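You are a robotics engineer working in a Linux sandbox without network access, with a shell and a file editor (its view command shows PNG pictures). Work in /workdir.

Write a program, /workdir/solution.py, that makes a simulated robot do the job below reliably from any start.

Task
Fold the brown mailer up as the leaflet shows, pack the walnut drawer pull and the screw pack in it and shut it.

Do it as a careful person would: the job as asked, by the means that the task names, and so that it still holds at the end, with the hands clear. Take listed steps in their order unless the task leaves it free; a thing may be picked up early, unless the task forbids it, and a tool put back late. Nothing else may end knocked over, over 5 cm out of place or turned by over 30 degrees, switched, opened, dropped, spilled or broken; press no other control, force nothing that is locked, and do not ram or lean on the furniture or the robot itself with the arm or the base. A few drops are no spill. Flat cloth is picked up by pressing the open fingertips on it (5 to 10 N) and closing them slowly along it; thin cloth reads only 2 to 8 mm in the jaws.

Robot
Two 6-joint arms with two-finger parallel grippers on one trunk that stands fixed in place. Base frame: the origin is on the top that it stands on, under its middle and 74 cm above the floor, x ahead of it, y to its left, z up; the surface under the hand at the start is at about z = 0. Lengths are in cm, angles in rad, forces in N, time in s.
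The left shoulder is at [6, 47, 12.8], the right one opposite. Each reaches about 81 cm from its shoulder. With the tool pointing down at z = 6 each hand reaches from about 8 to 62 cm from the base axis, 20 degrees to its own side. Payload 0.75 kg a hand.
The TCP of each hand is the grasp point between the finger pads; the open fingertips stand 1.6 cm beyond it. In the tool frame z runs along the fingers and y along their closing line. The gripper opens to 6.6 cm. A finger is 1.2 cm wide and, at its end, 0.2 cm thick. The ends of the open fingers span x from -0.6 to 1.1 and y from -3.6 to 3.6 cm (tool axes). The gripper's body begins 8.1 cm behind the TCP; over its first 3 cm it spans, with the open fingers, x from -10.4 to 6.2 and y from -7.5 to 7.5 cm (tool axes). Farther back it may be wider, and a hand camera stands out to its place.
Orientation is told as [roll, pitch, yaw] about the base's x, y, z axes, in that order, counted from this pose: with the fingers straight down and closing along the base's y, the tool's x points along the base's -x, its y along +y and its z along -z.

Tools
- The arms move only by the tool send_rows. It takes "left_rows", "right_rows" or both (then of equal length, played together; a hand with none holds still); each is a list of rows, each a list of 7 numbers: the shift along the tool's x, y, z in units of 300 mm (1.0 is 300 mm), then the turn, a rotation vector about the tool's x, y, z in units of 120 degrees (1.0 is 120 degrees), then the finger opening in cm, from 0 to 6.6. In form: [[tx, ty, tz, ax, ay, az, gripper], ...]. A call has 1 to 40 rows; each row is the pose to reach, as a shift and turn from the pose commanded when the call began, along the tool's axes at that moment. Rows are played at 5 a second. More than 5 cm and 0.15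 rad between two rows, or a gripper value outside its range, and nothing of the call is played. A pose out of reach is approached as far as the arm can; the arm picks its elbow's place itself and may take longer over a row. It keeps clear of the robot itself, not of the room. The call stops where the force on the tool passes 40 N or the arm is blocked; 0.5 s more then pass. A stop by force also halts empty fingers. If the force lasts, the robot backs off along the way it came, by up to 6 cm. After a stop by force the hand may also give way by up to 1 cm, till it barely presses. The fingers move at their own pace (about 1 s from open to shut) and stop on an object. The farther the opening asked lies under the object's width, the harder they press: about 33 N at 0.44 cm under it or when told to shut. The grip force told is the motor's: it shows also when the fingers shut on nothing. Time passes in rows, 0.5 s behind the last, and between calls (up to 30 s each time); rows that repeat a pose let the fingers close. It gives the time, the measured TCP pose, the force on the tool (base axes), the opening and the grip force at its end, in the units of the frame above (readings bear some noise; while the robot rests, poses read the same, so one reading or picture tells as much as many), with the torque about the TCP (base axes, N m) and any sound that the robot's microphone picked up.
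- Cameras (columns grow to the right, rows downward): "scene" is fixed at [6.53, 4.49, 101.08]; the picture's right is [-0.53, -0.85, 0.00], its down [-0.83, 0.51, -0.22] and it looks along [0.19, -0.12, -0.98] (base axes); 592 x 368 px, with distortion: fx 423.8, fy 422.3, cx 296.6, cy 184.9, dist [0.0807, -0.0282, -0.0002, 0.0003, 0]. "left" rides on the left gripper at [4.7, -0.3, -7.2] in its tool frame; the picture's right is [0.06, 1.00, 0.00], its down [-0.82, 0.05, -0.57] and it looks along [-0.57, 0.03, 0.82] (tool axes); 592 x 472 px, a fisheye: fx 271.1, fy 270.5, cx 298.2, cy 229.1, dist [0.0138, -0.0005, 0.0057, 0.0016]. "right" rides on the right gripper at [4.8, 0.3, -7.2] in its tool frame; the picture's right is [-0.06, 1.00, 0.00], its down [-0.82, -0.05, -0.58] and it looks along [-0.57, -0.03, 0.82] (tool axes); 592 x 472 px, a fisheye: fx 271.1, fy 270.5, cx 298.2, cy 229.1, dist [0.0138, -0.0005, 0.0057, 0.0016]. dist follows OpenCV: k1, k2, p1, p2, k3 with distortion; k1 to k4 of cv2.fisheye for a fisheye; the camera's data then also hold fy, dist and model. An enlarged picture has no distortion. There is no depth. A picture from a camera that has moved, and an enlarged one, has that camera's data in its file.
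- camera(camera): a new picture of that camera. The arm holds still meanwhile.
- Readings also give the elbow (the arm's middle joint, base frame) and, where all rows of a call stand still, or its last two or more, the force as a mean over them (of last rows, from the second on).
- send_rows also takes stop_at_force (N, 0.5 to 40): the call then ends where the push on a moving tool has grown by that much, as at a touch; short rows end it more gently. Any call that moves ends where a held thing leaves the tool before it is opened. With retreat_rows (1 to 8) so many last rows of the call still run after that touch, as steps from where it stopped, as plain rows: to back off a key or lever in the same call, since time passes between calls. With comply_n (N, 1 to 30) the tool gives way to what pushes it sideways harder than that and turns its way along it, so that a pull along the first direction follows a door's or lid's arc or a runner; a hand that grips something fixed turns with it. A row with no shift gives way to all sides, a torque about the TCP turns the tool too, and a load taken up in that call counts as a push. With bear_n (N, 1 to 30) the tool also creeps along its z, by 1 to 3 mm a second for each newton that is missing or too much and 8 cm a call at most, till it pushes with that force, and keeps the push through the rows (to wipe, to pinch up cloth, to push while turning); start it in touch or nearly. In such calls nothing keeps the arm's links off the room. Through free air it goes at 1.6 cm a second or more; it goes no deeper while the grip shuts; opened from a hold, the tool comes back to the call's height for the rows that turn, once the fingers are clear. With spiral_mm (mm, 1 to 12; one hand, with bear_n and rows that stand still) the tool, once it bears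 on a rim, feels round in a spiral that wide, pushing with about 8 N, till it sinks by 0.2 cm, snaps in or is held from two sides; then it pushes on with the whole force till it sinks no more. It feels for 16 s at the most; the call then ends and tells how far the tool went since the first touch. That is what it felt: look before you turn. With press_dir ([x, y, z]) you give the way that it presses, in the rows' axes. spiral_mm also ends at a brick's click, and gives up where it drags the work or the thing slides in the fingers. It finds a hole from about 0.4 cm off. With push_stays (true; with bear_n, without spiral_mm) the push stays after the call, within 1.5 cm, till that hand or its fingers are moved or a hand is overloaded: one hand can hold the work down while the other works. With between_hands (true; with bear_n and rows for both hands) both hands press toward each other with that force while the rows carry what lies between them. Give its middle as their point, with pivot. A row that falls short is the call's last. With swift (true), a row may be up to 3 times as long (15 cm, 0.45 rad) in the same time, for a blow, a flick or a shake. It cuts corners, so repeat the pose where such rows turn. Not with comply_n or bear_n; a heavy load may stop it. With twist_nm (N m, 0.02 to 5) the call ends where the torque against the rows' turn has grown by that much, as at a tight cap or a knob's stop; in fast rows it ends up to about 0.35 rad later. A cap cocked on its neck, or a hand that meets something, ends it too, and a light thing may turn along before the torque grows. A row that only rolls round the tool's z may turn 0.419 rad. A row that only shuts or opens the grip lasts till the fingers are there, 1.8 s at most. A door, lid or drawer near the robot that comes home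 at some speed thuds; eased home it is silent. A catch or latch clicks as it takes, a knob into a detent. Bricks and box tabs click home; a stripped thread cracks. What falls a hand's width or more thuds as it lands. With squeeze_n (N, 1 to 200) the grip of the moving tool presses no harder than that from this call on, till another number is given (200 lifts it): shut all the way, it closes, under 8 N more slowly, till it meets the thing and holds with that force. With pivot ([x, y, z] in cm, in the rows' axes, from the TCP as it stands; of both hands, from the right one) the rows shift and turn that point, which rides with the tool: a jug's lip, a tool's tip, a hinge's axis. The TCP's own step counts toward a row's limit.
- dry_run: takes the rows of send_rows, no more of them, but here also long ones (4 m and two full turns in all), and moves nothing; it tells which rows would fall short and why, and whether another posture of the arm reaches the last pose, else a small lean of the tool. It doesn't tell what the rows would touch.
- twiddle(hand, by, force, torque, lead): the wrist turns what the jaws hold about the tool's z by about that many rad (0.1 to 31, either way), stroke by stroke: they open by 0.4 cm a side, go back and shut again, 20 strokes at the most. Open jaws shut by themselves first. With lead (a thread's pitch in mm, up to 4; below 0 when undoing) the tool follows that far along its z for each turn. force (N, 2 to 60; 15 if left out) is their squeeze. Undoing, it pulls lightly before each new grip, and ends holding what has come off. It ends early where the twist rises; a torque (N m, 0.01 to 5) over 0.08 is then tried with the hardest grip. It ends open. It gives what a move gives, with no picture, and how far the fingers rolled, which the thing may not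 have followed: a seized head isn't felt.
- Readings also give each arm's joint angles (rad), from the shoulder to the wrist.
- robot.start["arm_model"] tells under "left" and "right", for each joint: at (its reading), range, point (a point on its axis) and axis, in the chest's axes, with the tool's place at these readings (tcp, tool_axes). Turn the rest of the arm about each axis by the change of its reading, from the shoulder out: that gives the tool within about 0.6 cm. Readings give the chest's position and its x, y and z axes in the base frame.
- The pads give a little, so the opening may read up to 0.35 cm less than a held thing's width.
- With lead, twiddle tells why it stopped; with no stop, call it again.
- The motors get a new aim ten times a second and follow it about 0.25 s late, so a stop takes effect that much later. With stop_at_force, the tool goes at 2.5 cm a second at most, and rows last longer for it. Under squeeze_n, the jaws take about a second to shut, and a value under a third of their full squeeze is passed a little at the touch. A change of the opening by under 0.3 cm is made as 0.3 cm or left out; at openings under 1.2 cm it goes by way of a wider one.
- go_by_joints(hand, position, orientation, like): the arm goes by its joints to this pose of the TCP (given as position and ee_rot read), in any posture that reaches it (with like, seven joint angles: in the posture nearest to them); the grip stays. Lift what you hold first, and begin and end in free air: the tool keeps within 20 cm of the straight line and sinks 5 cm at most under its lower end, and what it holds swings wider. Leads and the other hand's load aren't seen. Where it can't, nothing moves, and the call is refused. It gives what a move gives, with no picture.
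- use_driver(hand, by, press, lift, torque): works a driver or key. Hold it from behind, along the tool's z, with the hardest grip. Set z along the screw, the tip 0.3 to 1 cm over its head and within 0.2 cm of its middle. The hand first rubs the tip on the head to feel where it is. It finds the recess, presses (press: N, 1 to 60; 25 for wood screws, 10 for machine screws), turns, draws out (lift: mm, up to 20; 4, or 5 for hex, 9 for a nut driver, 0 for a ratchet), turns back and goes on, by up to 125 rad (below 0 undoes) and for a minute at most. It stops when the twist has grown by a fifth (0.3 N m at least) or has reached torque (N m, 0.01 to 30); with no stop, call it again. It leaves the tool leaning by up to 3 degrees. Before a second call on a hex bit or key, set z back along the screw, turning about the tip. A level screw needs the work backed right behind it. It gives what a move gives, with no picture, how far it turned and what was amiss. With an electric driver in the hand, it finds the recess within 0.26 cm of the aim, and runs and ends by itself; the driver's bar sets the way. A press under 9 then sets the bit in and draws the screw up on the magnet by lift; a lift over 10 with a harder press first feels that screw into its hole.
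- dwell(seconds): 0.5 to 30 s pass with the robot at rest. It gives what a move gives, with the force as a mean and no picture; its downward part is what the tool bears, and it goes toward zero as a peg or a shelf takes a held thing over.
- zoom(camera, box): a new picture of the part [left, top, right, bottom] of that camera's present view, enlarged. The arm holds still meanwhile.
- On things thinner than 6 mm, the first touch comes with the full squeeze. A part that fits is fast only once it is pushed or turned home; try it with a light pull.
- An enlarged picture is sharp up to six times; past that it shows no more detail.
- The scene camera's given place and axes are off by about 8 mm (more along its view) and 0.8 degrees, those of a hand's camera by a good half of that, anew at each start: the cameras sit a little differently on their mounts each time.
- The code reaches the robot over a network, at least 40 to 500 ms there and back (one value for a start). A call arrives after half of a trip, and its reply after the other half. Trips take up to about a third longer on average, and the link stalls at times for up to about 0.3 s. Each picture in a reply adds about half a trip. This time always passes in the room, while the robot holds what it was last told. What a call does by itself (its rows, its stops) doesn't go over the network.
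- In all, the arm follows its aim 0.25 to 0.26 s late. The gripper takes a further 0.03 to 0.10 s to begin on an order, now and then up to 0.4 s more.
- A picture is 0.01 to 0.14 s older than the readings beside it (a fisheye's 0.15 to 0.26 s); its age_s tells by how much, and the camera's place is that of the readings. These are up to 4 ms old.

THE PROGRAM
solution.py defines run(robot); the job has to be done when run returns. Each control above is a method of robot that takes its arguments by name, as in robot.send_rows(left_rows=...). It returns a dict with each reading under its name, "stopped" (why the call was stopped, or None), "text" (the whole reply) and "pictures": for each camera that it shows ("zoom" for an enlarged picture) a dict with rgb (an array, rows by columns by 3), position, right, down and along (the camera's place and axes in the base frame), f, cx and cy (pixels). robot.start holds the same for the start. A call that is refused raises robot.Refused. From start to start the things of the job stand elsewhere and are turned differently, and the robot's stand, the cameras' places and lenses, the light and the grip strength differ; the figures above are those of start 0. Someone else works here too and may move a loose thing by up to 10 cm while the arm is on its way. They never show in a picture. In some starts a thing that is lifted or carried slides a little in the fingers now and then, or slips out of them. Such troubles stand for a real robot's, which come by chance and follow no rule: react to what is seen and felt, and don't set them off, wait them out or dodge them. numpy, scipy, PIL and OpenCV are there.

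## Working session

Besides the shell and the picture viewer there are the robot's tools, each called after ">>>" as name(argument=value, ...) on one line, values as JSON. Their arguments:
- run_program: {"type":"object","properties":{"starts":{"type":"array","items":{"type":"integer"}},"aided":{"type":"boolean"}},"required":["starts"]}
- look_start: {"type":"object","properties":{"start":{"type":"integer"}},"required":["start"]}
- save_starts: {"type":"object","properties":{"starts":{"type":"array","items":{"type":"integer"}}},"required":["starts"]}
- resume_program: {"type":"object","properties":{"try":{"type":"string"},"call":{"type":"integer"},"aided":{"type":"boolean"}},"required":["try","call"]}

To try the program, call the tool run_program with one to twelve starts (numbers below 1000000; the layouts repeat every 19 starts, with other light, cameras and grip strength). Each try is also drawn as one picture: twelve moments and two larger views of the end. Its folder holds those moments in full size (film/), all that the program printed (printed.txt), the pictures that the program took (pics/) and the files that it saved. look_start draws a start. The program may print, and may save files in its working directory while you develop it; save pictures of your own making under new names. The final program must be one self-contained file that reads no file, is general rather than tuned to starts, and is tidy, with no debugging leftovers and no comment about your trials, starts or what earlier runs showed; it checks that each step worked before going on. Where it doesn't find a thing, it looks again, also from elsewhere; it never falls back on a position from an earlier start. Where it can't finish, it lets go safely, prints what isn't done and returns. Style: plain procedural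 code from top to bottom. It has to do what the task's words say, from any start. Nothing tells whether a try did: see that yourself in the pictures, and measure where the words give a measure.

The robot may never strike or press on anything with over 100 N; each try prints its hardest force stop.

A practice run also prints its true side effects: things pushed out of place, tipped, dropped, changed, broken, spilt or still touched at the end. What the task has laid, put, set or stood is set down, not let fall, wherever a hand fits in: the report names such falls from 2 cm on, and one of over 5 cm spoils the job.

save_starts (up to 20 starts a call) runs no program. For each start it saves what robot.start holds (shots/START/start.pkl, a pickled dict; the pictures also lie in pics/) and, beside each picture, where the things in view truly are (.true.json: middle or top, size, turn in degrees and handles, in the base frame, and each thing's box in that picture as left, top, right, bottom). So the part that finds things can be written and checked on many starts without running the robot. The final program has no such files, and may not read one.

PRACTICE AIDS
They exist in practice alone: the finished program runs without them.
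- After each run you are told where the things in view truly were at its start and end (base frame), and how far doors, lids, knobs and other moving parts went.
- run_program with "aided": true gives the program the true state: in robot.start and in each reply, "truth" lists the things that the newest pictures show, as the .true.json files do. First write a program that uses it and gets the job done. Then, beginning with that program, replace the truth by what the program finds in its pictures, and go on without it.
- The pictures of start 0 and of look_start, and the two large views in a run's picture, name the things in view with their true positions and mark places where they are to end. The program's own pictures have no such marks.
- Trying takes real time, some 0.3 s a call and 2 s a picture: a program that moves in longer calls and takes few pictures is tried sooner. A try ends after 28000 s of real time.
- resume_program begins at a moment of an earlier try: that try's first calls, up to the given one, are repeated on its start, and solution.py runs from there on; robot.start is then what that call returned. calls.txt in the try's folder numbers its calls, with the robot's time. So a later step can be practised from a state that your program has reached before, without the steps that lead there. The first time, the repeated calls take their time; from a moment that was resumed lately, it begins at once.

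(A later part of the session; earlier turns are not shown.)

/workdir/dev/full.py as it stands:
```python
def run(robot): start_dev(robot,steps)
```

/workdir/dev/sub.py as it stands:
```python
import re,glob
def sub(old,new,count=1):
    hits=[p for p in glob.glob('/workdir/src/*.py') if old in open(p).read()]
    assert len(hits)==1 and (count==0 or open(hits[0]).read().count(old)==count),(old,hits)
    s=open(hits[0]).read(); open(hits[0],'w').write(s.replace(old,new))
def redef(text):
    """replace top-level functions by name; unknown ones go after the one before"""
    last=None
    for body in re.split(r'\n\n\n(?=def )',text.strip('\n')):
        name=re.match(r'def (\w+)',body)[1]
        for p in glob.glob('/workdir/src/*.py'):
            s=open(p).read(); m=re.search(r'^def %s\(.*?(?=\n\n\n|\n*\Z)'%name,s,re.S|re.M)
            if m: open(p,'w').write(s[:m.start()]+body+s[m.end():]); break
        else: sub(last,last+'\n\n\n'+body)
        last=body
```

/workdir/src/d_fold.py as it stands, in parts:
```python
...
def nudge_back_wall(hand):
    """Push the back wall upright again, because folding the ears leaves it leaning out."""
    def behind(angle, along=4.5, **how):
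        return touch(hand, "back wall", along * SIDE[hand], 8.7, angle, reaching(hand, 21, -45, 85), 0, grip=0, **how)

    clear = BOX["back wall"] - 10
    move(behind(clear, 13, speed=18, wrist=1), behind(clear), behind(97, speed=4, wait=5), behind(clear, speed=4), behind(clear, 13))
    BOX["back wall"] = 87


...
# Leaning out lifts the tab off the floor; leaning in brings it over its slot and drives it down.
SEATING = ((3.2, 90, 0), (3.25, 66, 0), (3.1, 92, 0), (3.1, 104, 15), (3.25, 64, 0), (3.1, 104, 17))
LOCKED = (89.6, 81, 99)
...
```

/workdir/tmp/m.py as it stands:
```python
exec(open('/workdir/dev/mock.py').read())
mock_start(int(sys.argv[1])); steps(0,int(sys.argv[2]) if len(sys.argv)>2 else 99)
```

```bash
cd /workdir; W=170 ./tr 52 33 238 999 | sed 's/| 1[0-9.,-]* |/|/' | head -50
```

```text
[238] roll_over: rbe=94 riw=15 rwt=79 | l[-1 1 -1] r[-2 0 3]
[239] roll_over: rbe=98 rfe=98 riw=50 row=91 rwt=72 | l[-1 1 -1] r[-2 0 4]g2.75
 ! 240 stopped in row 1 (right hand): the held thing left the tool
[241] roll_over: rbe=95 rfe=90 riw=73 | l[-1 1 -1] r[-2 0 2]
[242] roll_over: rbe=89 riw=88 row=88 rwt=70 | l[-2 1 -1] r[-1 0 0]
[243] roll_over: riw=111 | l[-2 1 -1] r[-1 0 1]g0.85
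[244] roll_over: riw=125 row=90 rwt=38 | l[-1 1 -1] r[-4 1 2]g1.56
[245] roll_over: riw=116 rwt=63 | l[-1 0 -1] r[-1 -1 1]g0.82
[246] roll_over: riw=115 rwt=65 | l[-1 0 -1] r[1 -1 0]g1.16
[247] roll_over: riw=125 rwt=37 | l[-1 0 -1] r[-3 1 -1]g1.70
[248] roll_over: riw=112 rwt=68 | l[1 -1 -1] r[3 -3 -3]g1.22
[249] roll_over: rbe=86 riw=72 row=52 rwt=40 | l[0 -1 -1] r[1 1 -2]
[252] see fold_side d[0 1 -1] bw=81/81 fw=87/88 row=52/52? rwt=34/40? riw=74/72
[253] roll_over: rbe=89 row=89 | l[0 -1 -1] r[2 0 -2]g6.39
[254] roll_over: riw=86 rwt=49 | l[0 -1 -1] r[0 1 -2]g2.75
[255] roll_over: riw=94 row=87 rwt=54 | l[0 -1 -1] r[0 1 0]
[256] roll_over: riw=103 rwt=56 | l[0 -1 -1] r[0 0 0]
[257] roll_over: riw=112 row=90 rwt=68 | l[0 -1 -1] r[-1 0 -1]g0.82
[258] roll_over: riw=126 rwt=38 | l[0 -1 -1] r[-3 1 0]g1.56
[259] roll_over: riw=111 rwt=69 | l[1 -1 -1] r[0 -1 0]g0.82
[260] roll_over: riw=109 rwt=71 | l[1 -1 -1] r[2 -1 -1]g1.19
[261] roll_over: riw=126 rwt=36 | l[1 -1 -1] r[-2 0 -2]g1.70
[262] roll_over: riw=107 rwt=73 | l[1 -2 -1] r[3 -2 -3]g1.22
[263] roll_over: rbe=87 riw=74 row=52 rwt=40 | l[1 -2 -1] r[-1 0 -2]
[266] see fold_side d[1 -1 -1] bw=83/82 fw=89/87 row=54/52? rwt=28/40? riw=83/74
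[267] roll_over: rbe=89 row=86 | l[1 -2 -1] r[2 0 -2]g6.43
[268] roll_over: riw=87 rwt=48 | l[1 -2 -1] r[1 0 1]g2.72
[269] roll_over: riw=98 rwt=51 | l[1 -2 -1] r[0 0 1]
[270] roll_over: riw=115 row=90 | l[1 -2 -1] r[-1 -1 0]g1.63
[271] roll_over: riw=117 rwt=62 | l[1 -2 -1] r[-3 -1 0]g0.82
[272] roll_over: riw=126 rwt=37 | l[1 -2 -1] r[-6 0 1]g1.56
[273] roll_over: riw=106 rwt=74 | l[1 -2 -1] r[-2 -2 0]g0.85
[274] roll_over: riw=102 rwt=79 | l[1 -2 -1] r[0 -2 -1]g1.16
[275] roll_over: riw=127 rwt=35 | l[1 -2 -1] r[-4 0 0]g1.67
 ! 276 heard: click
[276] roll_over: riw=101 rwt=80 | l[2 -3 -1] r[2 -3 -2]g1.22
[277] roll_over: riw=104 rwt=75 | l[2 -3 -1] r[1 -1 -1]
[280] see fold_side d[0 1 -2] bw=89/88 fw=87/88 row=88/90 rwt=90/75? riw=99/104
[280] MARK 7 ight side wall: bw=88 fw=88 lbe=92 lfe=92 rfe=89 riw=104 row=90 | l[2 -3 -1] r[0 -1 -3]
```

```bash
cd /workdir && python3 - <<'E'
import sys; sys.path.insert(0,'dev')
from sub import *
sub("behind(97, speed=4, wait=5)","behind(94, speed=4, wait=10)")
sub("because folding the ears leaves it leaning out.","because its ears keep the side walls from closing while it leans out.")
sub("SEATING = ((3.2, 90, 0), (3.25, 66, 0), (3.1, 92, 0), (3.1, 104, 15), (3.25, 64, 0), (3.1, 104, 17))","SEATING = ((3.2, 90, 0), (3.25, 66, 0), (3.1, 103, 5), (3.25, 64, 0), (3.1, 104, 12), (3.25, 64, 0), (3.1, 104, 17))")
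E
python3 tmp/m.py 6 | tail -3; ./mk dev/full.py; cp -r src bak/src_0605
```

```text
-- 10 the screw pack 723
-- 11 he drawer pull 748
-- 12 shut the lid 808
```

>>> run_program(starts=[19,22,23,24,26,29,30,31,35,37], aided=true)

```text
start 19: the program ran to its end; ended at 964 s after 373 calls; force stops 0; side effects: none; picture: runs/053_start19/film.png
truly, at the start (base frame, cm): brown mailer middle [22.3, 5.4, 0.2], turned -62.0 degrees; walnut drawer pull middle [18.9, -28.0, 1.3], turned -86.0 degrees; brown mailer inside top [22.7, 5.6, 0.3], turned -62.0 degrees; screw pack middle [40.0, -21.4, 1.1], turned 174.0 degrees; brown mailer lid middle [36.0, 12.6, 0.2], turned to -0.0 degrees (shut 90.0, open 0.0); brown mailer back wall middle [29.2, 9.0, 0.2], turned to -0.0 degrees (shut 90.0, open 0.0); brown mailer right lid wing middle [40.8, 3.7, 0.2], turned to 0.0 degrees (shut 90.0, open 0.0); brown mailer right back ear middle [34.4, -1.0, 0.2], turned to 0.0 degrees (shut 90.0, open 0.0); brown mailer tuck flap middle [42.4, 16.0, 0.2], turned to -0.0 degrees (shut 90.0, open 0.0); brown mailer left lid wing middle [31.3, 21.6, 0.2], turned to 0.0 degrees (shut 90.0, open 0.0); brown mailer right outer wall middle [28.0, -5.2, 0.2], turned to -0.0 degrees (shut 90.0, open 0.0); brown mailer left back ear middle [23.8, 18.9, 0.2], turned to 0.0 degrees (shut 90.0, open 0.0); brown mailer right wall top middle [29.4, -7.9, 0.2], turned to -0.0 degrees (shut 90.0, open 0.0); brown mailer right inner wall middle [30.7, -10.4, 0.2], turned to 0.0 degrees (shut 90.0, open 0.0); brown mailer left outer wall middle [16.7, 16.0, 0.2], turned to -0.0 degrees (shut 90.0, open 0.0); mailer leaflet middle [61.5, 10.1, 13.3], turned -86.0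 degrees
truly, at the end (base frame, cm): brown mailer middle [18.3, 1.6, 0.2], turned -88.0 degrees; walnut drawer pull middle [23.5, -27.6, 1.1], turned -154.0 degrees; brown mailer inside top [18.7, 1.6, 0.3], turned -88.0 degrees; screw pack middle [20.9, -0.9, 1.4], turned -88.0 degrees; brown mailer left lid wing middle [23.4, 9.5, 10.8], turned to 103.2 degrees (shut 90.0, open 0.0); brown mailer right wall top middle [18.6, -7.4, 5.5], turned to 77.8 degrees (shut 90.0, open 0.0); brown mailer right lid wing middle [23.9, -6.0, 10.9], turned to 103.3 degrees (shut 90.0, open 0.0); brown mailer right back ear middle [21.5, -7.3, 2.7], turned to 89.4 degrees (shut 90.0, open 0.0); brown mailer right outer wall middle [18.6, -7.7, 2.8], turned to 89.6 degrees (shut 90.0, open 0.0); brown mailer tuck flap middle [26.1, 1.9, 16.7], turned to 50.6 degrees (shut 90.0, open 0.0); brown mailer right inner wall middle [18.6, -7.0, 3.0], turned to 101.3 degrees (shut 90.0, open 0.0); brown mailer right front ear middle [15.7, -7.5, 2.7], turned to 89.5 degrees (shut 90.0, open 0.0); brown mailer left wall top middle [18.0, 10.6, 5.4], turned to 92.1 degrees (shut 90.0, open 0.0); brown mailer lid middle [25.4, 1.8, 10.1], turned to -21.0 degrees (shut 90.0, open 0.0); brown mailer left back ear middle [20.9, 10.7, 2.7], turned to 89.4 degrees (shut 90.0, open 0.0); brown mailer left outer wall middle [18.0, 11.0, 2.8], turned to 89.5 degrees (shut 90.0, open 0.0)
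truly, parts that move: brown mailer lid turns from 90 (shut) to 0 (open) degrees: -0 at the start, -38.4 to 7.1 on the way, -21 at the end; brown mailer back wall turns from 90 (shut) to 0 (open) degrees: -0 at the start, -0 to 147.8 on the way, 89.3 at the end; brown mailer right lid wing turns from 90 (shut) to 0 (open) degrees: 0 at the start, -0.1 to 172 on the way, 103.3 at the end; brown mailer right back ear turns from 90 (shut) to 0 (open) degrees: 0 at the start, -27.8 to 167.5 on the way, 89.4 at the end; brown mailer tuck flap turns from 90 (shut) to 0 (open) degrees: -0 at the start, -0 to 50.9 on the way, 50.6 at the end; brown mailer left lid wing turns from 90 (shut) to 0 (open) degrees: 0 at the start, 0 to 172 on the way, 103.2 at the end; brown mailer right outer wall turns from 90 (shut) to 0 (open) degrees: -0 at the start, -0.1 to 90.7 on the way, 89.6 at the end; brown mailer left back ear turns from 90 (shut) to 0 (open) degrees: 0 at the start, -27.8 to 166.2 on the way, 89.4 at the end

start 22: the program ran to its end; ended at 1018 s after 418 calls; force stops 0; side effects: none; picture: runs/053_start22/film.png
truly, at the start (base frame, cm): brown mailer middle [23.6, 1.2, 0.2], turned 66.0 degrees; walnut drawer pull middle [20.6, 32.7, 1.3], turned 167.0 degrees; brown mailer inside top [23.2, 1.3, 0.3], turned 66.0 degrees; screw pack middle [26.6, 24.1, 1.1], turned 159.0 degrees; brown mailer front wall middle [30.7, -1.9, 0.2], turned to 0.0 degrees (shut 90.0, open 0.0); brown mailer right front ear middle [35.1, 8.4, 0.2], turned to -0.0 degrees (shut 90.0, open 0.0); brown mailer left front ear middle [26.1, -12.2, 0.2], turned to -0.0 degrees (shut 90.0, open 0.0); brown mailer right outer wall middle [28.4, 12.2,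 0.2], turned to -0.0 degrees (shut 90.0, open 0.0); brown mailer back wall middle [16.4, 4.3, 0.2], turned to -0.0 degrees (shut 90.0, open 0.0); brown mailer left outer wall middle [18.8, -9.8, 0.2], turned to -0.0 degrees (shut 90.0, open 0.0); brown mailer right wall top middle [29.6, 14.9, 0.2], turned to -0.0 degrees (shut 90.0, open 0.0); brown mailer left wall top middle [17.6, -12.6, 0.2], turned to -0.0 degrees (shut 90.0, open 0.0); brown mailer right back ear middle [21.1, 14.5, 0.2], turned to 0.0 degrees (shut 90.0, open 0.0); brown mailer right inner wall middle [30.7, 17.6, 0.2], turned to 0.0 degrees (shut 90.0, open 0.0); brown mailer left back ear middle [12.1, -6.1, 0.2], turned to 0.0 degrees (shut 90.0, open 0.0); brown mailer left inner wall middle [16.5, -15.2, 0.2], turned to -0.0 degrees (shut 90.0, open 0.0)
truly, at the end (base frame, cm): brown mailer middle [17.2, 1.9, 0.2], turned -88.0 degrees; walnut drawer pull middle [16.0, 2.0, 1.6], turned 91.0 degrees; brown mailer left wall top middle [16.9, 11.0, 5.4], turned to 93.5 degrees (shut 90.0, open 0.0); brown mailer right wall top middle [17.5, -7.1, 5.5], turned to 79.7 degrees (shut 90.0, open 0.0); brown mailer left lid wing middle [16.9, 9.7, 3.6], turned to 103.0 degrees (shut 90.0, open 0.0); brown mailer left outer wall middle [16.9, 11.3, 2.8], turned to 89.5 degrees (shut 90.0, open 0.0); brown mailer left inner wall middle [16.9, 10.6, 2.8], turned to 85.7 degrees (shut 90.0, open 0.0); brown mailer left front ear middle [14.0, 10.9, 2.7], turned to 89.4 degrees (shut 90.0, open 0.0); brown mailer right lid wing middle [17.4, -5.8, 3.6], turned to 103.0 degrees (shut 90.0, open 0.0); brown mailer right outer wall middle [17.5, -7.4, 2.8], turned to 89.6 degrees (shut 90.0, open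 0.0); brown mailer right inner wall middle [17.4, -6.7, 3.0], turned to 99.4 degrees (shut 90.0, open 0.0); brown mailer right front ear middle [14.5, -7.2, 2.7], turned to 89.4 degrees (shut 90.0, open 0.0); brown mailer lid middle [17.2, 1.9, 5.5], turned to 88.2 degrees (shut 90.0, open 0.0); brown mailer back wall middle [22.3, 2.1, 2.8], turned to 91.4 degrees (shut 90.0, open 0.0); brown mailer tuck flap middle [12.3, 1.8, 3.2], turned to 91.4 degrees (shut 90.0, open 0.0); brown mailer front wall middle [12.0, 1.8, 2.8], turned to 89.0 degrees (shut 90.0, open 0.0)
truly, parts that move: brown mailer front wall turns from 90 (shut) to 0 (open) degrees: 0 at the start, 0 to 146.8 on the way, 89 at the end; brown mailer right front ear turns from 90 (shut) to 0 (open) degrees: -0 at the start, -27.9 to 168.3 on the way, 89.4 at the end; brown mailer left front ear turns from 90 (shut) to 0 (open) degrees: -0 at the start, -27.9 to 148.2 on the way, 89.4 at the end; brown mailer right outer wall turns from 90 (shut) to 0 (open) degrees: -0 at the start, -0.2 to 91 on the way, 89.6 at the end; brown mailer back wall turns from 90 (shut) to 0 (open) degrees: -0 at the start, -0.1 to 148.2 on the way, 91.4 at the end; brown mailer left outer wall turns from 90 (shut) to 0 (open) degrees: -0 at the start, -0.1 to 90.5 on the way, 89.5 at the end; brown mailer right wall top turns from 90 (shut) to 0 (open) degrees: -0 at the start, -0.7 to 85.1 on the way, 79.7 at the end; brown mailer left wall top turns from 90 (shut) to 0 (open) degrees: -0 at the start, -0.7 to 99.5 on the way, 93.5 at the end

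start 23: the program ran to its end; ended at 934 s after 393 calls; force stops 0; side effects: none; picture: runs/053_start23/film.png
truly, at the start (base frame, cm): brown mailer middle [16.3, 5.6, 0.2], turned -88.0 degrees; walnut drawer pull middle [13.6, -30.7, 1.3], turned 19.0 degrees; brown mailer inside top [16.7, 5.6, 0.3], turned -88.0 degrees; screw pack middle [27.6, -24.3, 1.1], turned 20.0 degrees; brown mailer lid middle [31.7, 6.2, 0.2], turned to -0.0 degrees (shut 90.0, open 0.0); brown mailer right lid wing middle [32.1, -3.9, 0.2], turned to 0.0 degrees (shut 90.0, open 0.0); brown mailer back wall middle [24.1, 5.9, 0.2], turned to -0.0 degrees (shut 90.0, open 0.0); brown mailer right back ear middle [24.3, -5.3, 0.2], turned to 0.0 degrees (shut 90.0, open 0.0); brown mailer tuck flap middle [39.0, 6.4, 0.2], turned to -0.0 degrees (shut 90.0, open 0.0); brown mailer right outer wall middle [16.7, -6.4, 0.2], turned to -0.0 degrees (shut 90.0, open 0.0); brown mailer left lid wing middle [31.4, 16.3, 0.2], turned to 0.0 degrees (shut 90.0, open 0.0); brown mailer right wall top middle [16.8, -9.4, 0.2], turned to -0.0 degrees (shut 90.0, open 0.0); brown mailer left back ear middle [23.5, 17.1, 0.2], turned to 0.0 degrees (shut 90.0, open 0.0); brown mailer right inner wall middle [16.9, -12.3, 0.2], turned to 0.0 degrees (shut 90.0, open 0.0); brown mailer front wall middle [8.5, 5.3, 0.2], turned to 0.0 degrees (shut 90.0, open 0.0); brown mailer right front ear middle [9.0, -5.9, 0.2], turned to -0.0 degrees (shut 90.0, open 0.0)
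truly, at the end (base frame, cm): brown mailer middle [16.9, 1.6, 0.2], turned -93.0 degrees; walnut drawer pull middle [15.7, 1.6, 1.6], turned 87.0 degrees; brown mailer inside top [17.3, 1.6, 0.3], turned -93.0 degrees; brown mailer left wall top middle [17.4, 10.6, 5.4], turned to 93.3 degrees (shut 90.0, open 0.0); brown mailer right wall top middle [16.4, -7.4, 5.5], turned to 88.6 degrees (shut 90.0, open 0.0); brown mailer left lid wing middle [17.2, 9.4, 3.6], turned to 103.0 degrees (shut 90.0, open 0.0); brown mailer left outer wall middle [17.4, 11.0, 2.8], turned to 89.5 degrees (shut 90.0, open 0.0); brown mailer left back ear middle [20.2, 10.5, 2.6], turned to 89.4 degrees (shut 90.0, open 0.0); brown mailer left inner wall middle [17.3, 10.3, 2.8], turned to 85.9 degrees (shut 90.0, open 0.0); brown mailer left front ear middle [14.4, 10.8, 2.7], turned to 89.4 degrees (shut 90.0, open 0.0); brown mailer right back ear middle [19.3, -7.5, 2.6], turned to 89.4 degrees (shut 90.0, open 0.0); brown mailer right lid wing middle [16.4, -6.1, 3.6], turned to 103.0 degrees (shut 90.0, open 0.0); brown mailer right outer wall middle [16.4, -7.7, 2.8], turned to 89.5 degrees (shut 90.0, open 0.0); brown mailer right inner wall middle [16.4, -7.0, 2.9], turned to 90.6 degrees (shut 90.0, open 0.0); brown mailer lid middle [16.9, 1.6, 5.5], turned to 88.4 degrees (shut 90.0, open 0.0); brown mailer right front ear middle [13.5, -7.2, 2.7], turned to 89.4 degrees (shut 90.0, open 0.0)
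truly, parts that move: brown mailer lid turns from 90 (shut) to 0 (open) degrees: -0 at the start, -39.4 to 88.4 on the way, 88.4 at the end; brown mailer right lid wing turns from 90 (shut) to 0 (open) degrees: 0 at the start, 0 to 172 on the way, 103 at the end; brown mailer back wall turns from 90 (shut) to 0 (open) degrees: -0 at the start, -0 to 145.2 on the way, 91.4 at the end; brown mailer right back ear turns from 90 (shut) to 0 (open) degrees: 0 at the start, -20.7 to 164 on the way, 89.4 at the end; brown mailer tuck flap turns from 90 (shut) to 0 (open) degrees: -0 at the start, -0.8 to 117 on the way, 91.2 at the end; brown mailer right outer wall turns from 90 (shut) to 0 (open) degrees: -0 at the start, -0.1 to 90.5 on the way, 89.5 at the end; brown mailer left lid wing turns from 90 (shut) to 0 (open) degrees: 0 at the start, 0 to 172 on the way, 103 at the end; brown mailer right wall top turns from 90 (shut) to 0 (open) degrees: -0 at the start, -0.7 to 99.4 on the way, 88.6 at the end

start 24: the program ran to its end; ended at 1094 s after 430 calls; force stops 1, the hardest at 40 N; side effects: none; picture: runs/053_start24/film.png
truly, at the start (base frame, cm): brown mailer middle [18.2, 7.7, 0.2], turned -105.0 degrees; walnut drawer pull middle [16.1, -28.4, 1.3], turned -128.0 degrees; brown mailer inside top [18.6, 7.6, 0.3], turned -105.0 degrees; screw pack middle [27.0, -25.2, 1.1], turned -168.0 degrees; brown mailer lid middle [33.1, 3.6, 0.2], turned to -0.0 degrees (shut 90.0, open 0.0); brown mailer back wall middle [25.7, 5.6, 0.2], turned to -0.0 degrees (shut 90.0, open 0.0); brown mailer right lid wing middle [30.5, -6.2, 0.2], turned to 0.0 degrees (shut 90.0, open 0.0); brown mailer right back ear middle [22.6,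 -5.2, 0.2], turned to 0.0 degrees (shut 90.0, open 0.0); brown mailer tuck flap middle [40.1, 1.7, 0.2], turned to -0.0 degrees (shut 90.0, open 0.0); brown mailer right outer wall middle [15.0, -3.9, 0.2], turned to -0.0 degrees (shut 90.0, open 0.0); brown mailer left lid wing middle [35.8, 13.3, 0.2], turned to 0.0 degrees (shut 90.0, open 0.0); brown mailer right wall top middle [14.3, -6.8, 0.2], turned to -0.0 degrees (shut 90.0, open 0.0); brown mailer left back ear middle [28.5, 16.5, 0.2], turned to 0.0 degrees (shut 90.0, open 0.0); brown mailer right inner wall middle [13.5, -9.6, 0.2], turned to 0.0 degrees (shut 90.0, open 0.0); brown mailer front wall middle [10.7, 9.7, 0.2], turned to 0.0 degrees (shut 90.0, open 0.0); brown mailer left outer wall middle [21.4, 19.2, 0.2], turned to -0.0 degrees (shut 90.0, open 0.0)
truly, at the end (base frame, cm): brown mailer middle [18.9, 2.5, 0.2], turned -89.0 degrees; walnut drawer pull middle [17.9, 2.1, 1.6], turned -89.0 degrees; brown mailer inside top [19.3, 2.5, 0.3], turned -89.0 degrees; brown mailer left wall top middle [18.7, 11.5, 5.4], turned to 94.8 degrees (shut 90.0, open 0.0); brown mailer right wall top middle [19.1, -6.5, 5.5], turned to 88.6 degrees (shut 90.0, open 0.0); brown mailer left lid wing middle [18.6, 10.3, 3.6], turned to 103.0 degrees (shut 90.0, open 0.0); brown mailer left outer wall middle [18.7, 11.9, 2.8], turned to 89.5 degrees (shut 90.0, open 0.0); brown mailer left inner wall middle [18.7, 11.2, 2.8], turned to 84.4 degrees (shut 90.0, open 0.0); brown mailer left back ear middle [21.5, 11.6, 2.6], turned to 89.4 degrees (shut 90.0, open 0.0); brown mailer left front ear middle [15.7, 11.5, 2.7], turned to 89.4 degrees (shut 90.0, open 0.0); brown mailer lid middle [18.9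, 2.5, 5.5], turned to 88.0 degrees (shut 90.0, open 0.0); brown mailer right outer wall middle [19.1, -6.8, 2.8], turned to 89.5 degrees (shut 90.0, open 0.0); brown mailer right lid wing middle [19.0, -5.3, 3.6], turned to 103.0 degrees (shut 90.0, open 0.0); brown mailer right inner wall middle [19.0, -6.1, 2.9], turned to 90.6 degrees (shut 90.0, open 0.0); brown mailer right back ear middle [21.9, -6.4, 2.6], turned to 89.4 degrees (shut 90.0, open 0.0); brown mailer right front ear middle [16.1, -6.6, 2.7], turned to 89.4 degrees (shut 90.0, open 0.0)
truly, parts that move: brown mailer lid turns from 90 (shut) to 0 (open) degrees: -0 at the start, -39 to 88 on the way, 88 at the end; brown mailer back wall turns from 90 (shut) to 0 (open) degrees: -0 at the start, -0.1 to 146.6 on the way, 91.4 at the end; brown mailer right lid wing turns from 90 (shut) to 0 (open) degrees: 0 at the start, 0 to 172 on the way, 103 at the end; brown mailer right back ear turns from 90 (shut) to 0 (open) degrees: 0 at the start, -24.6 to 165.5 on the way, 89.4 at the end; brown mailer tuck flap turns from 90 (shut) to 0 (open) degrees: -0 at the start, -0 to 117 on the way, 91.5 at the end; brown mailer right outer wall turns from 90 (shut) to 0 (open) degrees: -0 at the start, -1.2 to 90.5 on the way, 89.5 at the end; brown mailer left lid wing turns from 90 (shut) to 0 (open) degrees: 0 at the start, 0 to 172 on the way, 103 at the end; brown mailer right wall top turns from 90 (shut) to 0 (open) degrees: -0 at the start, -0.6 to 93.2 on the way, 88.6 at the end

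start 26: the program ran to its end; ended at 1249 s after 442 calls; force stops 1, the hardest at 44 N; side effects: none; picture: runs/053_start26/film.png
truly, at the start (base frame, cm): brown mailer middle [22.4, 2.1, 0.2], turned -79.0 degrees; walnut drawer pull middle [21.8, -26.9, 1.3], turned -45.0 degrees; brown mailer inside top [22.8, 2.1, 0.3], turned -79.0 degrees; screw pack middle [35.0, -23.5, 1.1], turned -108.0 degrees; brown mailer back wall middle [30.1, 3.5, 0.2], turned to -0.0 degrees (shut 90.0, open 0.0); brown mailer right back ear middle [32.0, -7.5, 0.2], turned to 0.0 degrees (shut 90.0, open 0.0); brown mailer right outer wall middle [24.6, -9.7, 0.2], turned to -0.0 degrees (shut 90.0, open 0.0); brown mailer lid middle [37.6, 4.9, 0.2], turned to -0.0 degrees (shut 90.0, open 0.0); brown mailer right lid wing middle [39.5, -5.0, 0.2], turned to 0.0 degrees (shut 90.0, open 0.0); brown mailer right wall top middle [25.2, -12.7, 0.2], turned to -0.0 degrees (shut 90.0, open 0.0); brown mailer front wall middle [14.8, 0.6, 0.2], turned to 0.0 degrees (shut 90.0, open 0.0); brown mailer right inner wall middle [25.7, -15.5, 0.2], turned to 0.0 degrees (shut 90.0, open 0.0); brown mailer left back ear middle [27.9, 14.5, 0.2], turned to 0.0 degrees (shut 90.0, open 0.0); brown mailer right front ear middle [16.9, -10.4, 0.2], turned to -0.0 degrees (shut 90.0, open 0.0); brown mailer left outer wall middle [20.2, 13.9, 0.2], turned to -0.0 degrees (shut 90.0, open 0.0); brown mailer left lid wing middle [35.8, 14.9, 0.2], turned to 0.0 degrees (shut 90.0, open 0.0)
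truly, at the end (base frame, cm): brown mailer middle [16.0, 2.2, 0.2], turned -97.0 degrees; walnut drawer pull middle [16.2, 3.0, 1.6], turned -82.0 degrees; brown mailer inside top [16.4, 2.2, 0.3], turned -97.0 degrees; brown mailer left wall top middle [17.2, 11.2, 5.4], turned to 93.1 degrees (shut 90.0, open 0.0); brown mailer left lid wing middle [16.7, 9.8, 4.5], turned to 109.5 degrees (shut 90.0, open 0.0); brown mailer right wall top middle [14.8, -6.7, 5.5], turned to 83.3 degrees (shut 90.0, open 0.0); brown mailer left outer wall middle [17.2, 11.5, 2.8], turned to 89.5 degrees (shut 90.0, open 0.0); brown mailer left inner wall middle [17.1, 10.8, 2.8], turned to 86.1 degrees (shut 90.0, open 0.0); brown mailer left back ear middle [20.0, 10.8, 2.6], turned to 89.4 degrees (shut 90.0, open 0.0); brown mailer left front ear middle [14.2, 11.6, 2.7], turned to 89.4 degrees (shut 90.0, open 0.0); brown mailer right lid wing middle [14.7, -5.4, 4.4], turned to 103.0 degrees (shut 90.0, open 0.0); brown mailer lid middle [16.1, 2.2, 6.3], turned to 79.3 degrees (shut 90.0, open 0.0); brown mailer right back ear middle [17.7, -7.1, 2.6], turned to 89.4 degrees (shut 90.0, open 0.0); brown mailer right outer wall middle [14.8, -7.0, 2.8], turned to 89.5 degrees (shut 90.0, open 0.0); brown mailer right inner wall middle [14.9, -6.3, 3.0], turned to 95.9 degrees (shut 90.0, open 0.0); brown mailer right front ear middle [11.9, -6.3, 2.7], turned to 89.4 degrees (shut 90.0, open 0.0)
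truly, parts that move: brown mailer back wall turns from 90 (shut) to 0 (open) degrees: -0 at the start, -0 to 147.3 on the way, 91.4 at the end; brown mailer right back ear turns from 90 (shut) to 0 (open) degrees: 0 at the start, -26.5 to 164.6 on the way, 89.4 at the end; brown mailer right outer wall turns from 90 (shut) to 0 (open) degrees: -0 at the start, -0.1 to 90.7 on the way, 89.5 at the end; brown mailer lid turns from 90 (shut) to 0 (open) degrees: -0 at the start, -38.2 to 79.3 on the way, 79.3 at the end; brown mailer right lid wing turns from 90 (shut) to 0 (open) degrees: 0 at the start, 0 to 172 on the way, 103 at the end; brown mailer right wall top turns from 90 (shut) to 0 (open) degrees: -0 at the start, -0.7 to 90.5 on the way, 83.3 at the end; brown mailer front wall turns from 90 (shut) to 0 (open) degrees: 0 at the start, 0 to 148.9 on the way, 89.5 at the end; brown mailer right inner wall turns from 90 (shut) to 0 (open) degrees: 0 at the start, -0.1 to 124.9 on the way, 95.9 at the end

start 29: the program ran to its end; ended at 930 s after 386 calls; force stops 0; side effects: none; picture: runs/053_start29/film.png
truly, at the start (base frame, cm): brown mailer middle [16.7, 6.9, 0.2], turned -123.0 degrees; walnut drawer pull middle [23.3, -21.8, 1.3], turned -78.0 degrees; brown mailer inside top [17.0, 6.7, 0.3], turned -123.0 degrees; screw pack middle [39.7, -21.3, 1.1], turned 174.0 degrees; brown mailer left lid wing middle [35.2, 7.0, 0.2], turned to 0.0 degrees (shut 90.0, open 0.0); brown mailer left back ear middle [29.2, 12.2, 0.2], turned to 0.0 degrees (shut 90.0, open 0.0); brown mailer lid middle [29.7, -1.4, 0.2], turned to -0.0 degrees (shut 90.0, open 0.0); brown mailer back wall middle [23.3, 2.7, 0.2], turned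 to -0.0 degrees (shut 90.0, open 0.0); brown mailer left outer wall middle [23.2, 17.0, 0.2], turned to -0.0 degrees (shut 90.0, open 0.0); brown mailer left wall top middle [24.8, 19.5, 0.2], turned to -0.0 degrees (shut 90.0, open 0.0); brown mailer left inner wall middle [26.4, 22.0, 0.2], turned to -0.0 degrees (shut 90.0, open 0.0); brown mailer tuck flap middle [35.8, -5.4, 0.2], turned to -0.0 degrees (shut 90.0, open 0.0); brown mailer right lid wing middle [24.3, -10.0, 0.2], turned to 0.0 degrees (shut 90.0, open 0.0); mailer leaflet middle [60.8, 3.7, 13.3], turned -99.0 degrees; brown mailer left front ear middle [16.3, 20.5, 0.2], turned to -0.0 degrees (shut 90.0, open 0.0); brown mailer right back ear middle [17.1, -6.7, 0.2], turned to 0.0 degrees (shut 90.0, open 0.0)
truly, at the end (base frame, cm): brown mailer middle [16.3, 1.6, 0.2], turned -93.0 degrees; walnut drawer pull middle [15.1, 1.5, 1.6], turned -93.0 degrees; brown mailer inside top [16.7, 1.5, 0.3], turned -93.0 degrees; brown mailer left wall top middle [16.8, 10.6, 5.4], turned to 94.0 degrees (shut 90.0, open 0.0); brown mailer right wall top middle [15.9, -7.4, 5.5], turned to 89.0 degrees (shut 90.0, open 0.0); brown mailer left lid wing middle [16.7, 9.3, 3.6], turned to 103.0 degrees (shut 90.0, open 0.0); brown mailer left outer wall middle [16.8, 10.9, 2.8], turned to 89.5 degrees (shut 90.0, open 0.0); brown mailer left back ear middle [19.6, 10.4, 2.6], turned to 89.4 degrees (shut 90.0, open 0.0); brown mailer left inner wall middle [16.8, 10.2, 2.8], turned to 85.2 degrees (shut 90.0, open 0.0); brown mailer left front ear middle [13.8, 10.7, 2.7], turned to 89.4 degrees (shut 90.0, open 0.0); brown mailer right back ear middle [18.7, -7.6, 2.6], turned to 89.4 degrees (shut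 90.0, open 0.0); brown mailer right lid wing middle [15.9, -6.2, 3.6], turned to 103.0 degrees (shut 90.0, open 0.0); brown mailer right outer wall middle [15.8, -7.8, 2.8], turned to 89.5 degrees (shut 90.0, open 0.0); brown mailer right inner wall middle [15.9, -7.1, 2.9], turned to 90.2 degrees (shut 90.0, open 0.0); brown mailer right front ear middle [12.9, -7.3, 2.7], turned to 89.4 degrees (shut 90.0, open 0.0); brown mailer lid middle [16.3, 1.6, 5.5], turned to 88.2 degrees (shut 90.0, open 0.0)
truly, parts that move: brown mailer left lid wing turns from 90 (shut) to 0 (open) degrees: 0 at the start, 0 to 172 on the way, 103 at the end; brown mailer left back ear turns from 90 (shut) to 0 (open) degrees: 0 at the start, -27.6 to 164.1 on the way, 89.4 at the end; brown mailer lid turns from 90 (shut) to 0 (open) degrees: -0 at the start, -38.1 to 88.2 on the way, 88.2 at the end; brown mailer back wall turns from 90 (shut) to 0 (open) degrees: -0 at the start, -0 to 147.6 on the way, 91.4 at the end; brown mailer left outer wall turns from 90 (shut) to 0 (open) degrees: -0 at the start, -0.1 to 90.5 on the way, 89.5 at the end; brown mailer left wall top turns from 90 (shut) to 0 (open) degrees: -0 at the start, -0.9 to 99.6 on the way, 94 at the end; brown mailer left inner wall turns from 90 (shut) to 0 (open) degrees: -0 at the start, -0 to 120.4 on the way, 85.2 at the end; brown mailer tuck flap turns from 90 (shut) to 0 (open) degrees: -0 at the start, -0.6 to 117 on the way, 91.3 at the end

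start 30: the program ran to its end; ended at 960 s after 390 calls; force stops 0; side effects: none; picture: runs/053_start30/film.png
truly, at the start (base frame, cm): brown mailer middle [31.1, -0.8, 0.2], turned -116.0 degrees; walnut drawer pull middle [11.6, -23.5, 1.3], turned -98.0 degrees; brown mailer inside top [31.4, -1.0, 0.3], turned -116.0 degrees; screw pack middle [42.6, -31.2, 1.1], turned 95.0 degrees; brown mailer front wall middle [24.1, 2.6, 0.2], turned to 0.0 degrees (shut 90.0, open 0.0); brown mailer back wall middle [38.1, -4.3, 0.2], turned to -0.0 degrees (shut 90.0, open 0.0); brown mailer right outer wall middle [25.8, -11.6, 0.2], turned to -0.0 degrees (shut 90.0, open 0.0); brown mailer right front ear middle [19.3, -7.5, 0.2], turned to -0.0 degrees (shut 90.0, open 0.0); brown mailer left outer wall middle [36.4, 10.0, 0.2], turned to -0.0 degrees (shut 90.0, open 0.0); brown mailer left front ear middle [29.1, 12.6, 0.2], turned to -0.0 degrees (shut 90.0, open 0.0); brown mailer right wall top middle [24.5, -14.3, 0.2], turned to -0.0 degrees (shut 90.0, open 0.0); brown mailer right back ear middle [33.0, -14.3, 0.2], turned to 0.0 degrees (shut 90.0, open 0.0); brown mailer left back ear middle [42.9, 5.9, 0.2], turned to 0.0 degrees (shut 90.0, open 0.0); brown mailer left wall top middle [37.7, 12.6, 0.2], turned to -0.0 degrees (shut 90.0, open 0.0); brown mailer right inner wall middle [23.2, -16.9, 0.2], turned to 0.0 degrees (shut 90.0, open 0.0); brown mailer lid middle [44.9, -7.6, 0.2], turned to -0.0 degrees (shut 90.0, open 0.0)
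truly, at the end (base frame, cm): brown mailer middle [17.5, 1.2, 0.2], turned -92.0 degrees; walnut drawer pull middle [16.5, 1.4, 1.6], turned -92.0 degrees; brown mailer inside top [17.9, 1.2, 0.3], turned -92.0 degrees; brown mailer left wall top middle [17.8, 10.2, 5.4], turned to 94.7 degrees (shut 90.0, open 0.0); brown mailer right wall top middle [17.2, -7.8, 5.5], turned to 78.5 degrees (shut 90.0, open 0.0); brown mailer left outer wall middle [17.8, 10.5, 2.8], turned to 89.5 degrees (shut 90.0, open 0.0); brown mailer left lid wing middle [17.8, 8.9, 3.4], turned to 103.0 degrees (shut 90.0, open 0.0); brown mailer left back ear middle [20.6, 10.1, 2.6], turned to 89.5 degrees (shut 90.0, open 0.0); brown mailer left inner wall middle [17.7, 9.8, 2.8], turned to 84.5 degrees (shut 90.0, open 0.0); brown mailer left front ear middle [14.8, 10.3, 2.7], turned to 89.4 degrees (shut 90.0, open 0.0); brown mailer right outer wall middle [17.2, -8.2, 2.8], turned to 89.6 degrees (shut 90.0, open 0.0); brown mailer right inner wall middle [17.2, -7.5, 3.0], turned to 100.5 degrees (shut 90.0, open 0.0); brown mailer right back ear middle [20.0, -7.9, 2.6], turned to 89.5 degrees (shut 90.0, open 0.0); brown mailer right lid wing middle [17.3, -6.6, 3.4], turned to 103.0 degrees (shut 90.0, open 0.0); brown mailer right front ear middle [14.2, -7.7, 2.7], turned to 89.4 degrees (shut 90.0, open 0.0); brown mailer lid middle [17.5, 1.2, 5.2], turned to 91.3 degrees (shut 90.0, open 0.0)
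truly, parts that move: brown mailer front wall turns from 90 (shut) to 0 (open) degrees: 0 at the start, 0 to 152.4 on the way, 89.1 at the end; brown mailer back wall turns from 90 (shut) to 0 (open) degrees: -0 at the start, -0 to 147.9 on the way, 91.4 at the end; brown mailer right outer wall turns from 90 (shut) to 0 (open) degrees: -0 at the start, -0.1 to 91 on the way, 89.6 at the end; brown mailer right front ear turns from 90 (shut) to 0 (open) degrees: -0 at the start, -47.6 to 166 on the way, 89.4 at the end; brown mailer left outer wall turns from 90 (shut) to 0 (open) degrees: -0 at the start, -0 to 90.5 on the way, 89.5 at the end; brown mailer left front ear turns from 90 (shut) to 0 (open) degrees: -0 at the start, -50.3 to 143.2 on the way, 89.4 at the end; brown mailer right wall top turns from 90 (shut) to 0 (open) degrees: -0 at the start, -0.7 to 85 on the way, 78.5 at the end; brown mailer right back ear turns from 90 (shut) to 0 (open) degrees: 0 at the start, -27.8 to 166.5 on the way, 89.5 at the end

start 31: the program ran to its end; ended at 987 s after 391 calls; force stops 4, the hardest at 51 N; side effects: none; picture: runs/053_start31/film.png
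truly, at the start (base frame, cm): brown mailer middle [16.2, 4.5, 0.2], turned -67.0 degrees; walnut drawer pull middle [20.3, -30.1, 1.3], turned 114.0 degrees; brown mailer inside top [16.6, 4.6, 0.3], turned -67.0 degrees; screw pack middle [37.6, -24.2, 1.1], turned 110.0 degrees; brown mailer right lid wing middle [34.5, 1.3, 0.2], turned to 0.0 degrees (shut 90.0, open 0.0); brown mailer lid middle [30.4, 10.6, 0.2], turned to -0.0 degrees (shut 90.0, open 0.0); brown mailer right back ear middle [27.7, -2.8, 0.2], turned to 0.0 degrees (shut 90.0, open 0.0); brown mailer tuck flap middle [37.1, 13.5, 0.2], turned to -0.0 degrees (shut 90.0, open 0.0); brown mailer back wall middle [23.4, 7.6, 0.2], turned to -0.0 degrees (shut 90.0, open 0.0); brown mailer right outer wall middle [21.0, -6.6, 0.2], turned to -0.0 degrees (shut 90.0, open 0.0); brown mailer right wall top middle [22.2, -9.3, 0.2], turned to -0.0 degrees (shut 90.0, open 0.0); brown mailer right inner wall middle [23.3, -12.0, 0.2], turned to 0.0 degrees (shut 90.0, open 0.0); brown mailer left lid wing middle [26.4, 19.9, 0.2], turned to 0.0 degrees (shut 90.0, open 0.0); mailer leaflet middle [61.5, 0.4, 13.3], turned -88.0 degrees; brown mailer left back ear middle [18.8, 17.8, 0.2], turned to 0.0 degrees (shut 90.0, open 0.0); brown mailer right front ear middle [13.6, -8.9, 0.2], turned to -0.0 degrees (shut 90.0, open 0.0)
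truly, at the end (base frame, cm): brown mailer middle [16.0, 1.3, 0.2], turned -96.0 degrees; walnut drawer pull middle [14.4, 1.6, 1.6], turned 84.0 degrees; brown mailer inside top [16.4, 1.2, 0.3], turned -96.0 degrees; brown mailer left wall top middle [16.9, 10.3, 5.4], turned to 94.8 degrees (shut 90.0, open 0.0); brown mailer right wall top middle [15.0, -7.7, 5.4], turned to 91.3 degrees (shut 90.0, open 0.0); brown mailer left lid wing middle [16.7, 9.0, 3.6], turned to 103.0 degrees (shut 90.0, open 0.0); brown mailer left outer wall middle [16.9, 10.6, 2.8], turned to 89.5 degrees (shut 90.0, open 0.0); brown mailer left back ear middle [19.7, 10.0, 2.6], turned to 89.5 degrees (shut 90.0, open 0.0); brown mailer left inner wall middle [16.9, 9.9, 2.8], turned to 84.4 degrees (shut 90.0, open 0.0); brown mailer left front ear middle [14.0, 10.6, 2.7], turned to 89.4 degrees (shut 90.0, open 0.0); brown mailer right back ear middle [17.9, -8.0, 2.6], turned to 89.4 degrees (shut 90.0, open 0.0); brown mailer right lid wing middle [15.1, -6.4, 3.6], turned to 103.0 degrees (shut 90.0, open 0.0); brown mailer right outer wall middle [15.0, -8.0, 2.8], turned to 89.5 degrees (shut 90.0, open 0.0); brown mailer right inner wall middle [15.1, -7.3, 2.9], turned to 87.9 degrees (shut 90.0, open 0.0); brown mailer lid middle [16.0, 1.3, 5.4], turned to 88.6 degrees (shut 90.0, open 0.0); brown mailer right front ear middle [12.1, -7.4, 2.7], turned to 89.4 degrees (shut 90.0, open 0.0)
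truly, parts that move: brown mailer right lid wing turns from 90 (shut) to 0 (open) degrees: 0 at the start, 0 to 172 on the way, 103 at the end; brown mailer lid turns from 90 (shut) to 0 (open) degrees: -0 at the start, -37 to 88.6 on the way, 88.6 at the end; brown mailer right back ear turns from 90 (shut) to 0 (open) degrees: 0 at the start, -27.8 to 164.6 on the way, 89.4 at the end; brown mailer tuck flap turns from 90 (shut) to 0 (open) degrees: -0 at the start, -2.2 to 117 on the way, 90.9 at the end; brown mailer back wall turns from 90 (shut) to 0 (open) degrees: -0 at the start, -0 to 147.9 on the way, 91.4 at the end; brown mailer right outer wall turns from 90 (shut) to 0 (open) degrees: -0 at the start, -0.2 to 90.8 on the way, 89.5 at the end; brown mailer right wall top turns from 90 (shut) to 0 (open) degrees: -0 at the start, -0.7 to 93.7 on the way, 91.3 at the end; brown mailer right inner wall turns from 90 (shut) to 0 (open) degrees: 0 at the start, -0.1 to 123.8 on the way, 87.9 at the end

start 35: the program ran to its end; ended at 949 s after 396 calls; force stops 1, the hardest at 40 N; side effects: none; picture: runs/053_start35/film.png
truly, at the start (base frame, cm): brown mailer middle [17.1, 0.6, 0.2], turned -81.0 degrees; walnut drawer pull middle [29.5, -25.9, 1.3], turned 80.0 degrees; brown mailer inside top [17.5, 0.7, 0.3], turned -81.0 degrees; screw pack middle [37.2, -25.6, 1.1], turned 67.0 degrees; brown mailer back wall middle [24.8, 1.8, 0.2], turned to -0.0 degrees (shut 90.0, open 0.0); brown mailer lid middle [32.3, 2.9, 0.2], turned to -0.0 degrees (shut 90.0, open 0.0); brown mailer right lid wing middle [33.9, -7.0, 0.2], turned to 0.0 degrees (shut 90.0, open 0.0); brown mailer right back ear middle [26.3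, -9.3, 0.2], turned to 0.0 degrees (shut 90.0, open 0.0); brown mailer tuck flap middle [39.5, 4.0, 0.2], turned to -0.0 degrees (shut 90.0, open 0.0); brown mailer right outer wall middle [18.9, -11.2, 0.2], turned to -0.0 degrees (shut 90.0, open 0.0); brown mailer left lid wing middle [30.9, 13.0, 0.2], turned to 0.0 degrees (shut 90.0, open 0.0); brown mailer left back ear middle [22.9, 12.9, 0.2], turned to 0.0 degrees (shut 90.0, open 0.0); brown mailer right wall top middle [19.3, -14.2, 0.2], turned to -0.0 degrees (shut 90.0, open 0.0); brown mailer right inner wall middle [19.7, -17.1, 0.2], turned to 0.0 degrees (shut 90.0, open 0.0); brown mailer left outer wall middle [15.3, 12.5, 0.2], turned to -0.0 degrees (shut 90.0, open 0.0); brown mailer front wall middle [9.4, -0.5, 0.2], turned to 0.0 degrees (shut 90.0, open 0.0)
truly, at the end (base frame, cm): brown mailer middle [15.9, 0.3, 0.2], turned -93.0 degrees; walnut drawer pull middle [14.3, 0.5, 1.6], turned 87.0 degrees; brown mailer inside top [16.3, 0.3, 0.3], turned -93.0 degrees; brown mailer left wall top middle [16.4, 9.4, 5.4], turned to 94.9 degrees (shut 90.0, open 0.0); brown mailer right wall top middle [15.5, -8.7, 5.6], turned to 73.2 degrees (shut 90.0, open 0.0); brown mailer left lid wing middle [16.3, 8.1, 3.6], turned to 103.1 degrees (shut 90.0, open 0.0); brown mailer left outer wall middle [16.4, 9.7, 2.8], turned to 89.5 degrees (shut 90.0, open 0.0); brown mailer right back ear middle [18.3, -8.8, 2.6], turned to 89.5 degrees (shut 90.0, open 0.0); brown mailer left back ear middle [19.2, 9.2, 2.6], turned to 89.4 degrees (shut 90.0, open 0.0); brown mailer right lid wing middle [15.5, -7.4, 3.6], turned to 103.0 degrees (shut 90.0, open 0.0); brown mailer right outer wall middle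 [15.5, -9.0, 2.8], turned to 89.7 degrees (shut 90.0, open 0.0); brown mailer right inner wall middle [15.5, -8.3, 3.1], turned to 105.7 degrees (shut 90.0, open 0.0); brown mailer left inner wall middle [16.3, 9.0, 2.8], turned to 84.3 degrees (shut 90.0, open 0.0); brown mailer left front ear middle [13.4, 9.5, 2.7], turned to 89.4 degrees (shut 90.0, open 0.0); brown mailer right front ear middle [12.5, -8.5, 2.7], turned to 89.5 degrees (shut 90.0, open 0.0); brown mailer lid middle [15.9, 0.3, 5.5], turned to 88.5 degrees (shut 90.0, open 0.0)
truly, parts that move: brown mailer back wall turns from 90 (shut) to 0 (open) degrees: -0 at the start, -0 to 148.6 on the way, 91.4 at the end; brown mailer lid turns from 90 (shut) to 0 (open) degrees: -0 at the start, -39.3 to 88.5 on the way, 88.5 at the end; brown mailer right lid wing turns from 90 (shut) to 0 (open) degrees: 0 at the start, 0 to 172 on the way, 103 at the end; brown mailer right back ear turns from 90 (shut) to 0 (open) degrees: 0 at the start, -29.4 to 162.7 on the way, 89.5 at the end; brown mailer tuck flap turns from 90 (shut) to 0 (open) degrees: -0 at the start, -0 to 117 on the way, 91.1 at the end; brown mailer right outer wall turns from 90 (shut) to 0 (open) degrees: -0 at the start, -0.2 to 90.6 on the way, 89.7 at the end; brown mailer left lid wing turns from 90 (shut) to 0 (open) degrees: 0 at the start, -0.8 to 172 on the way, 103.1 at the end; brown mailer left back ear turns from 90 (shut) to 0 (open) degrees: 0 at the start, -29.4 to 166 on the way, 89.4 at the end

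start 37: the program ran to its end; ended at 1005 s after 396 calls; force stops 0; side effects: none; picture: runs/053_start37/film.png
truly, at the start (base frame, cm): brown mailer middle [16.6, 3.1, 0.2], turned -125.0 degrees; walnut drawer pull middle [31.0, -29.9, 1.3], turned -11.0 degrees; brown mailer inside top [16.9, 2.8, 0.3], turned -125.0 degrees; screw pack middle [22.1, -22.1, 1.1], turned 146.0 degrees; brown mailer left inner wall middle [26.8, 17.7, 0.2], turned to -0.0 degrees (shut 90.0, open 0.0); brown mailer right lid wing middle [23.5, -14.1, 0.2], turned to 0.0 degrees (shut 90.0, open 0.0); brown mailer tuck flap middle [35.2, -9.9, 0.2], turned to -0.0 degrees (shut 90.0, open 0.0); brown mailer left wall top middle [25.2, 15.4, 0.2], turned to -0.0 degrees (shut 90.0, open 0.0); brown mailer left outer wall middle [23.5, 12.9, 0.2], turned to -0.0 degrees (shut 90.0, open 0.0); brown mailer left front ear middle [16.7, 16.7, 0.2], turned to -0.0 degrees (shut 90.0, open 0.0)
truly, at the end (base frame, cm): brown mailer middle [17.6, 1.9, 0.2], turned -95.0 degrees; walnut drawer pull middle [16.5, 2.0, 1.6], turned 85.0 degrees; brown mailer inside top [18.0, 1.9, 0.3], turned -95.0 degrees; brown mailer left wall top middle [18.4, 10.9, 5.4], turned to 94.9 degrees (shut 90.0, open 0.0); brown mailer right wall top middle [16.9, -7.1, 5.4], turned to 91.9 degrees (shut 90.0, open 0.0); brown mailer left lid wing middle [18.2, 9.7, 3.6], turned to 103.1 degrees (shut 90.0, open 0.0); brown mailer left outer wall middle [18.4, 11.2, 2.8], turned to 89.5 degrees (shut 90.0, open 0.0); brown mailer left inner wall middle [18.3, 10.5, 2.8], turned to 84.3 degrees (shut 90.0, open 0.0); brown mailer left back ear middle [21.2, 10.7, 2.6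], turned to 89.5 degrees (shut 90.0, open 0.0); brown mailer left front ear middle [15.4, 11.1, 2.7], turned to 89.4 degrees (shut 90.0, open 0.0); brown mailer right lid wing middle [16.9, -5.8, 3.6], turned to 103.0 degrees (shut 90.0, open 0.0); brown mailer right outer wall middle [16.8, -7.4, 2.8], turned to 89.5 degrees (shut 90.0, open 0.0); brown mailer right back ear middle [19.7, -7.3, 2.6], turned to 89.4 degrees (shut 90.0, open 0.0); brown mailer right inner wall middle [16.9, -6.7, 2.9], turned to 87.3 degrees (shut 90.0, open 0.0); brown mailer lid middle [17.6, 1.9, 5.5], turned to 88.4 degrees (shut 90.0, open 0.0); brown mailer right front ear middle [13.9, -6.8, 2.7], turned to 89.4 degrees (shut 90.0, open 0.0)
truly, parts that move: brown mailer left inner wall turns from 90 (shut) to 0 (open) degrees: -0 at the start, -0 to 118.5 on the way, 84.3 at the end; brown mailer right lid wing turns from 90 (shut) to 0 (open) degrees: 0 at the start, 0 to 172 on the way, 103 at the end; brown mailer tuck flap turns from 90 (shut) to 0 (open) degrees: -0 at the start, -0.7 to 117 on the way, 91.2 at the end; brown mailer left wall top turns from 90 (shut) to 0 (open) degrees: -0 at the start, -0.7 to 99.5 on the way, 94.9 at the end; brown mailer left outer wall turns from 90 (shut) to 0 (open) degrees: -0 at the start, -0.2 to 90.5 on the way, 89.5 at the end; brown mailer left front ear turns from 90 (shut) to 0 (open) degrees: -0 at the start, -29.4 to 146.6 on the way, 89.4 at the end; brown mailer right back ear turns from 90 (shut) to 0 (open) degrees: 0 at the start, -24 to 161.3 on the way, 89.4 at the end; brown mailer left back ear turns from 90 (shut) to 0 (open) degrees: 0 at the start, -24 to 166.2 on the way, 89.5 at the end
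```

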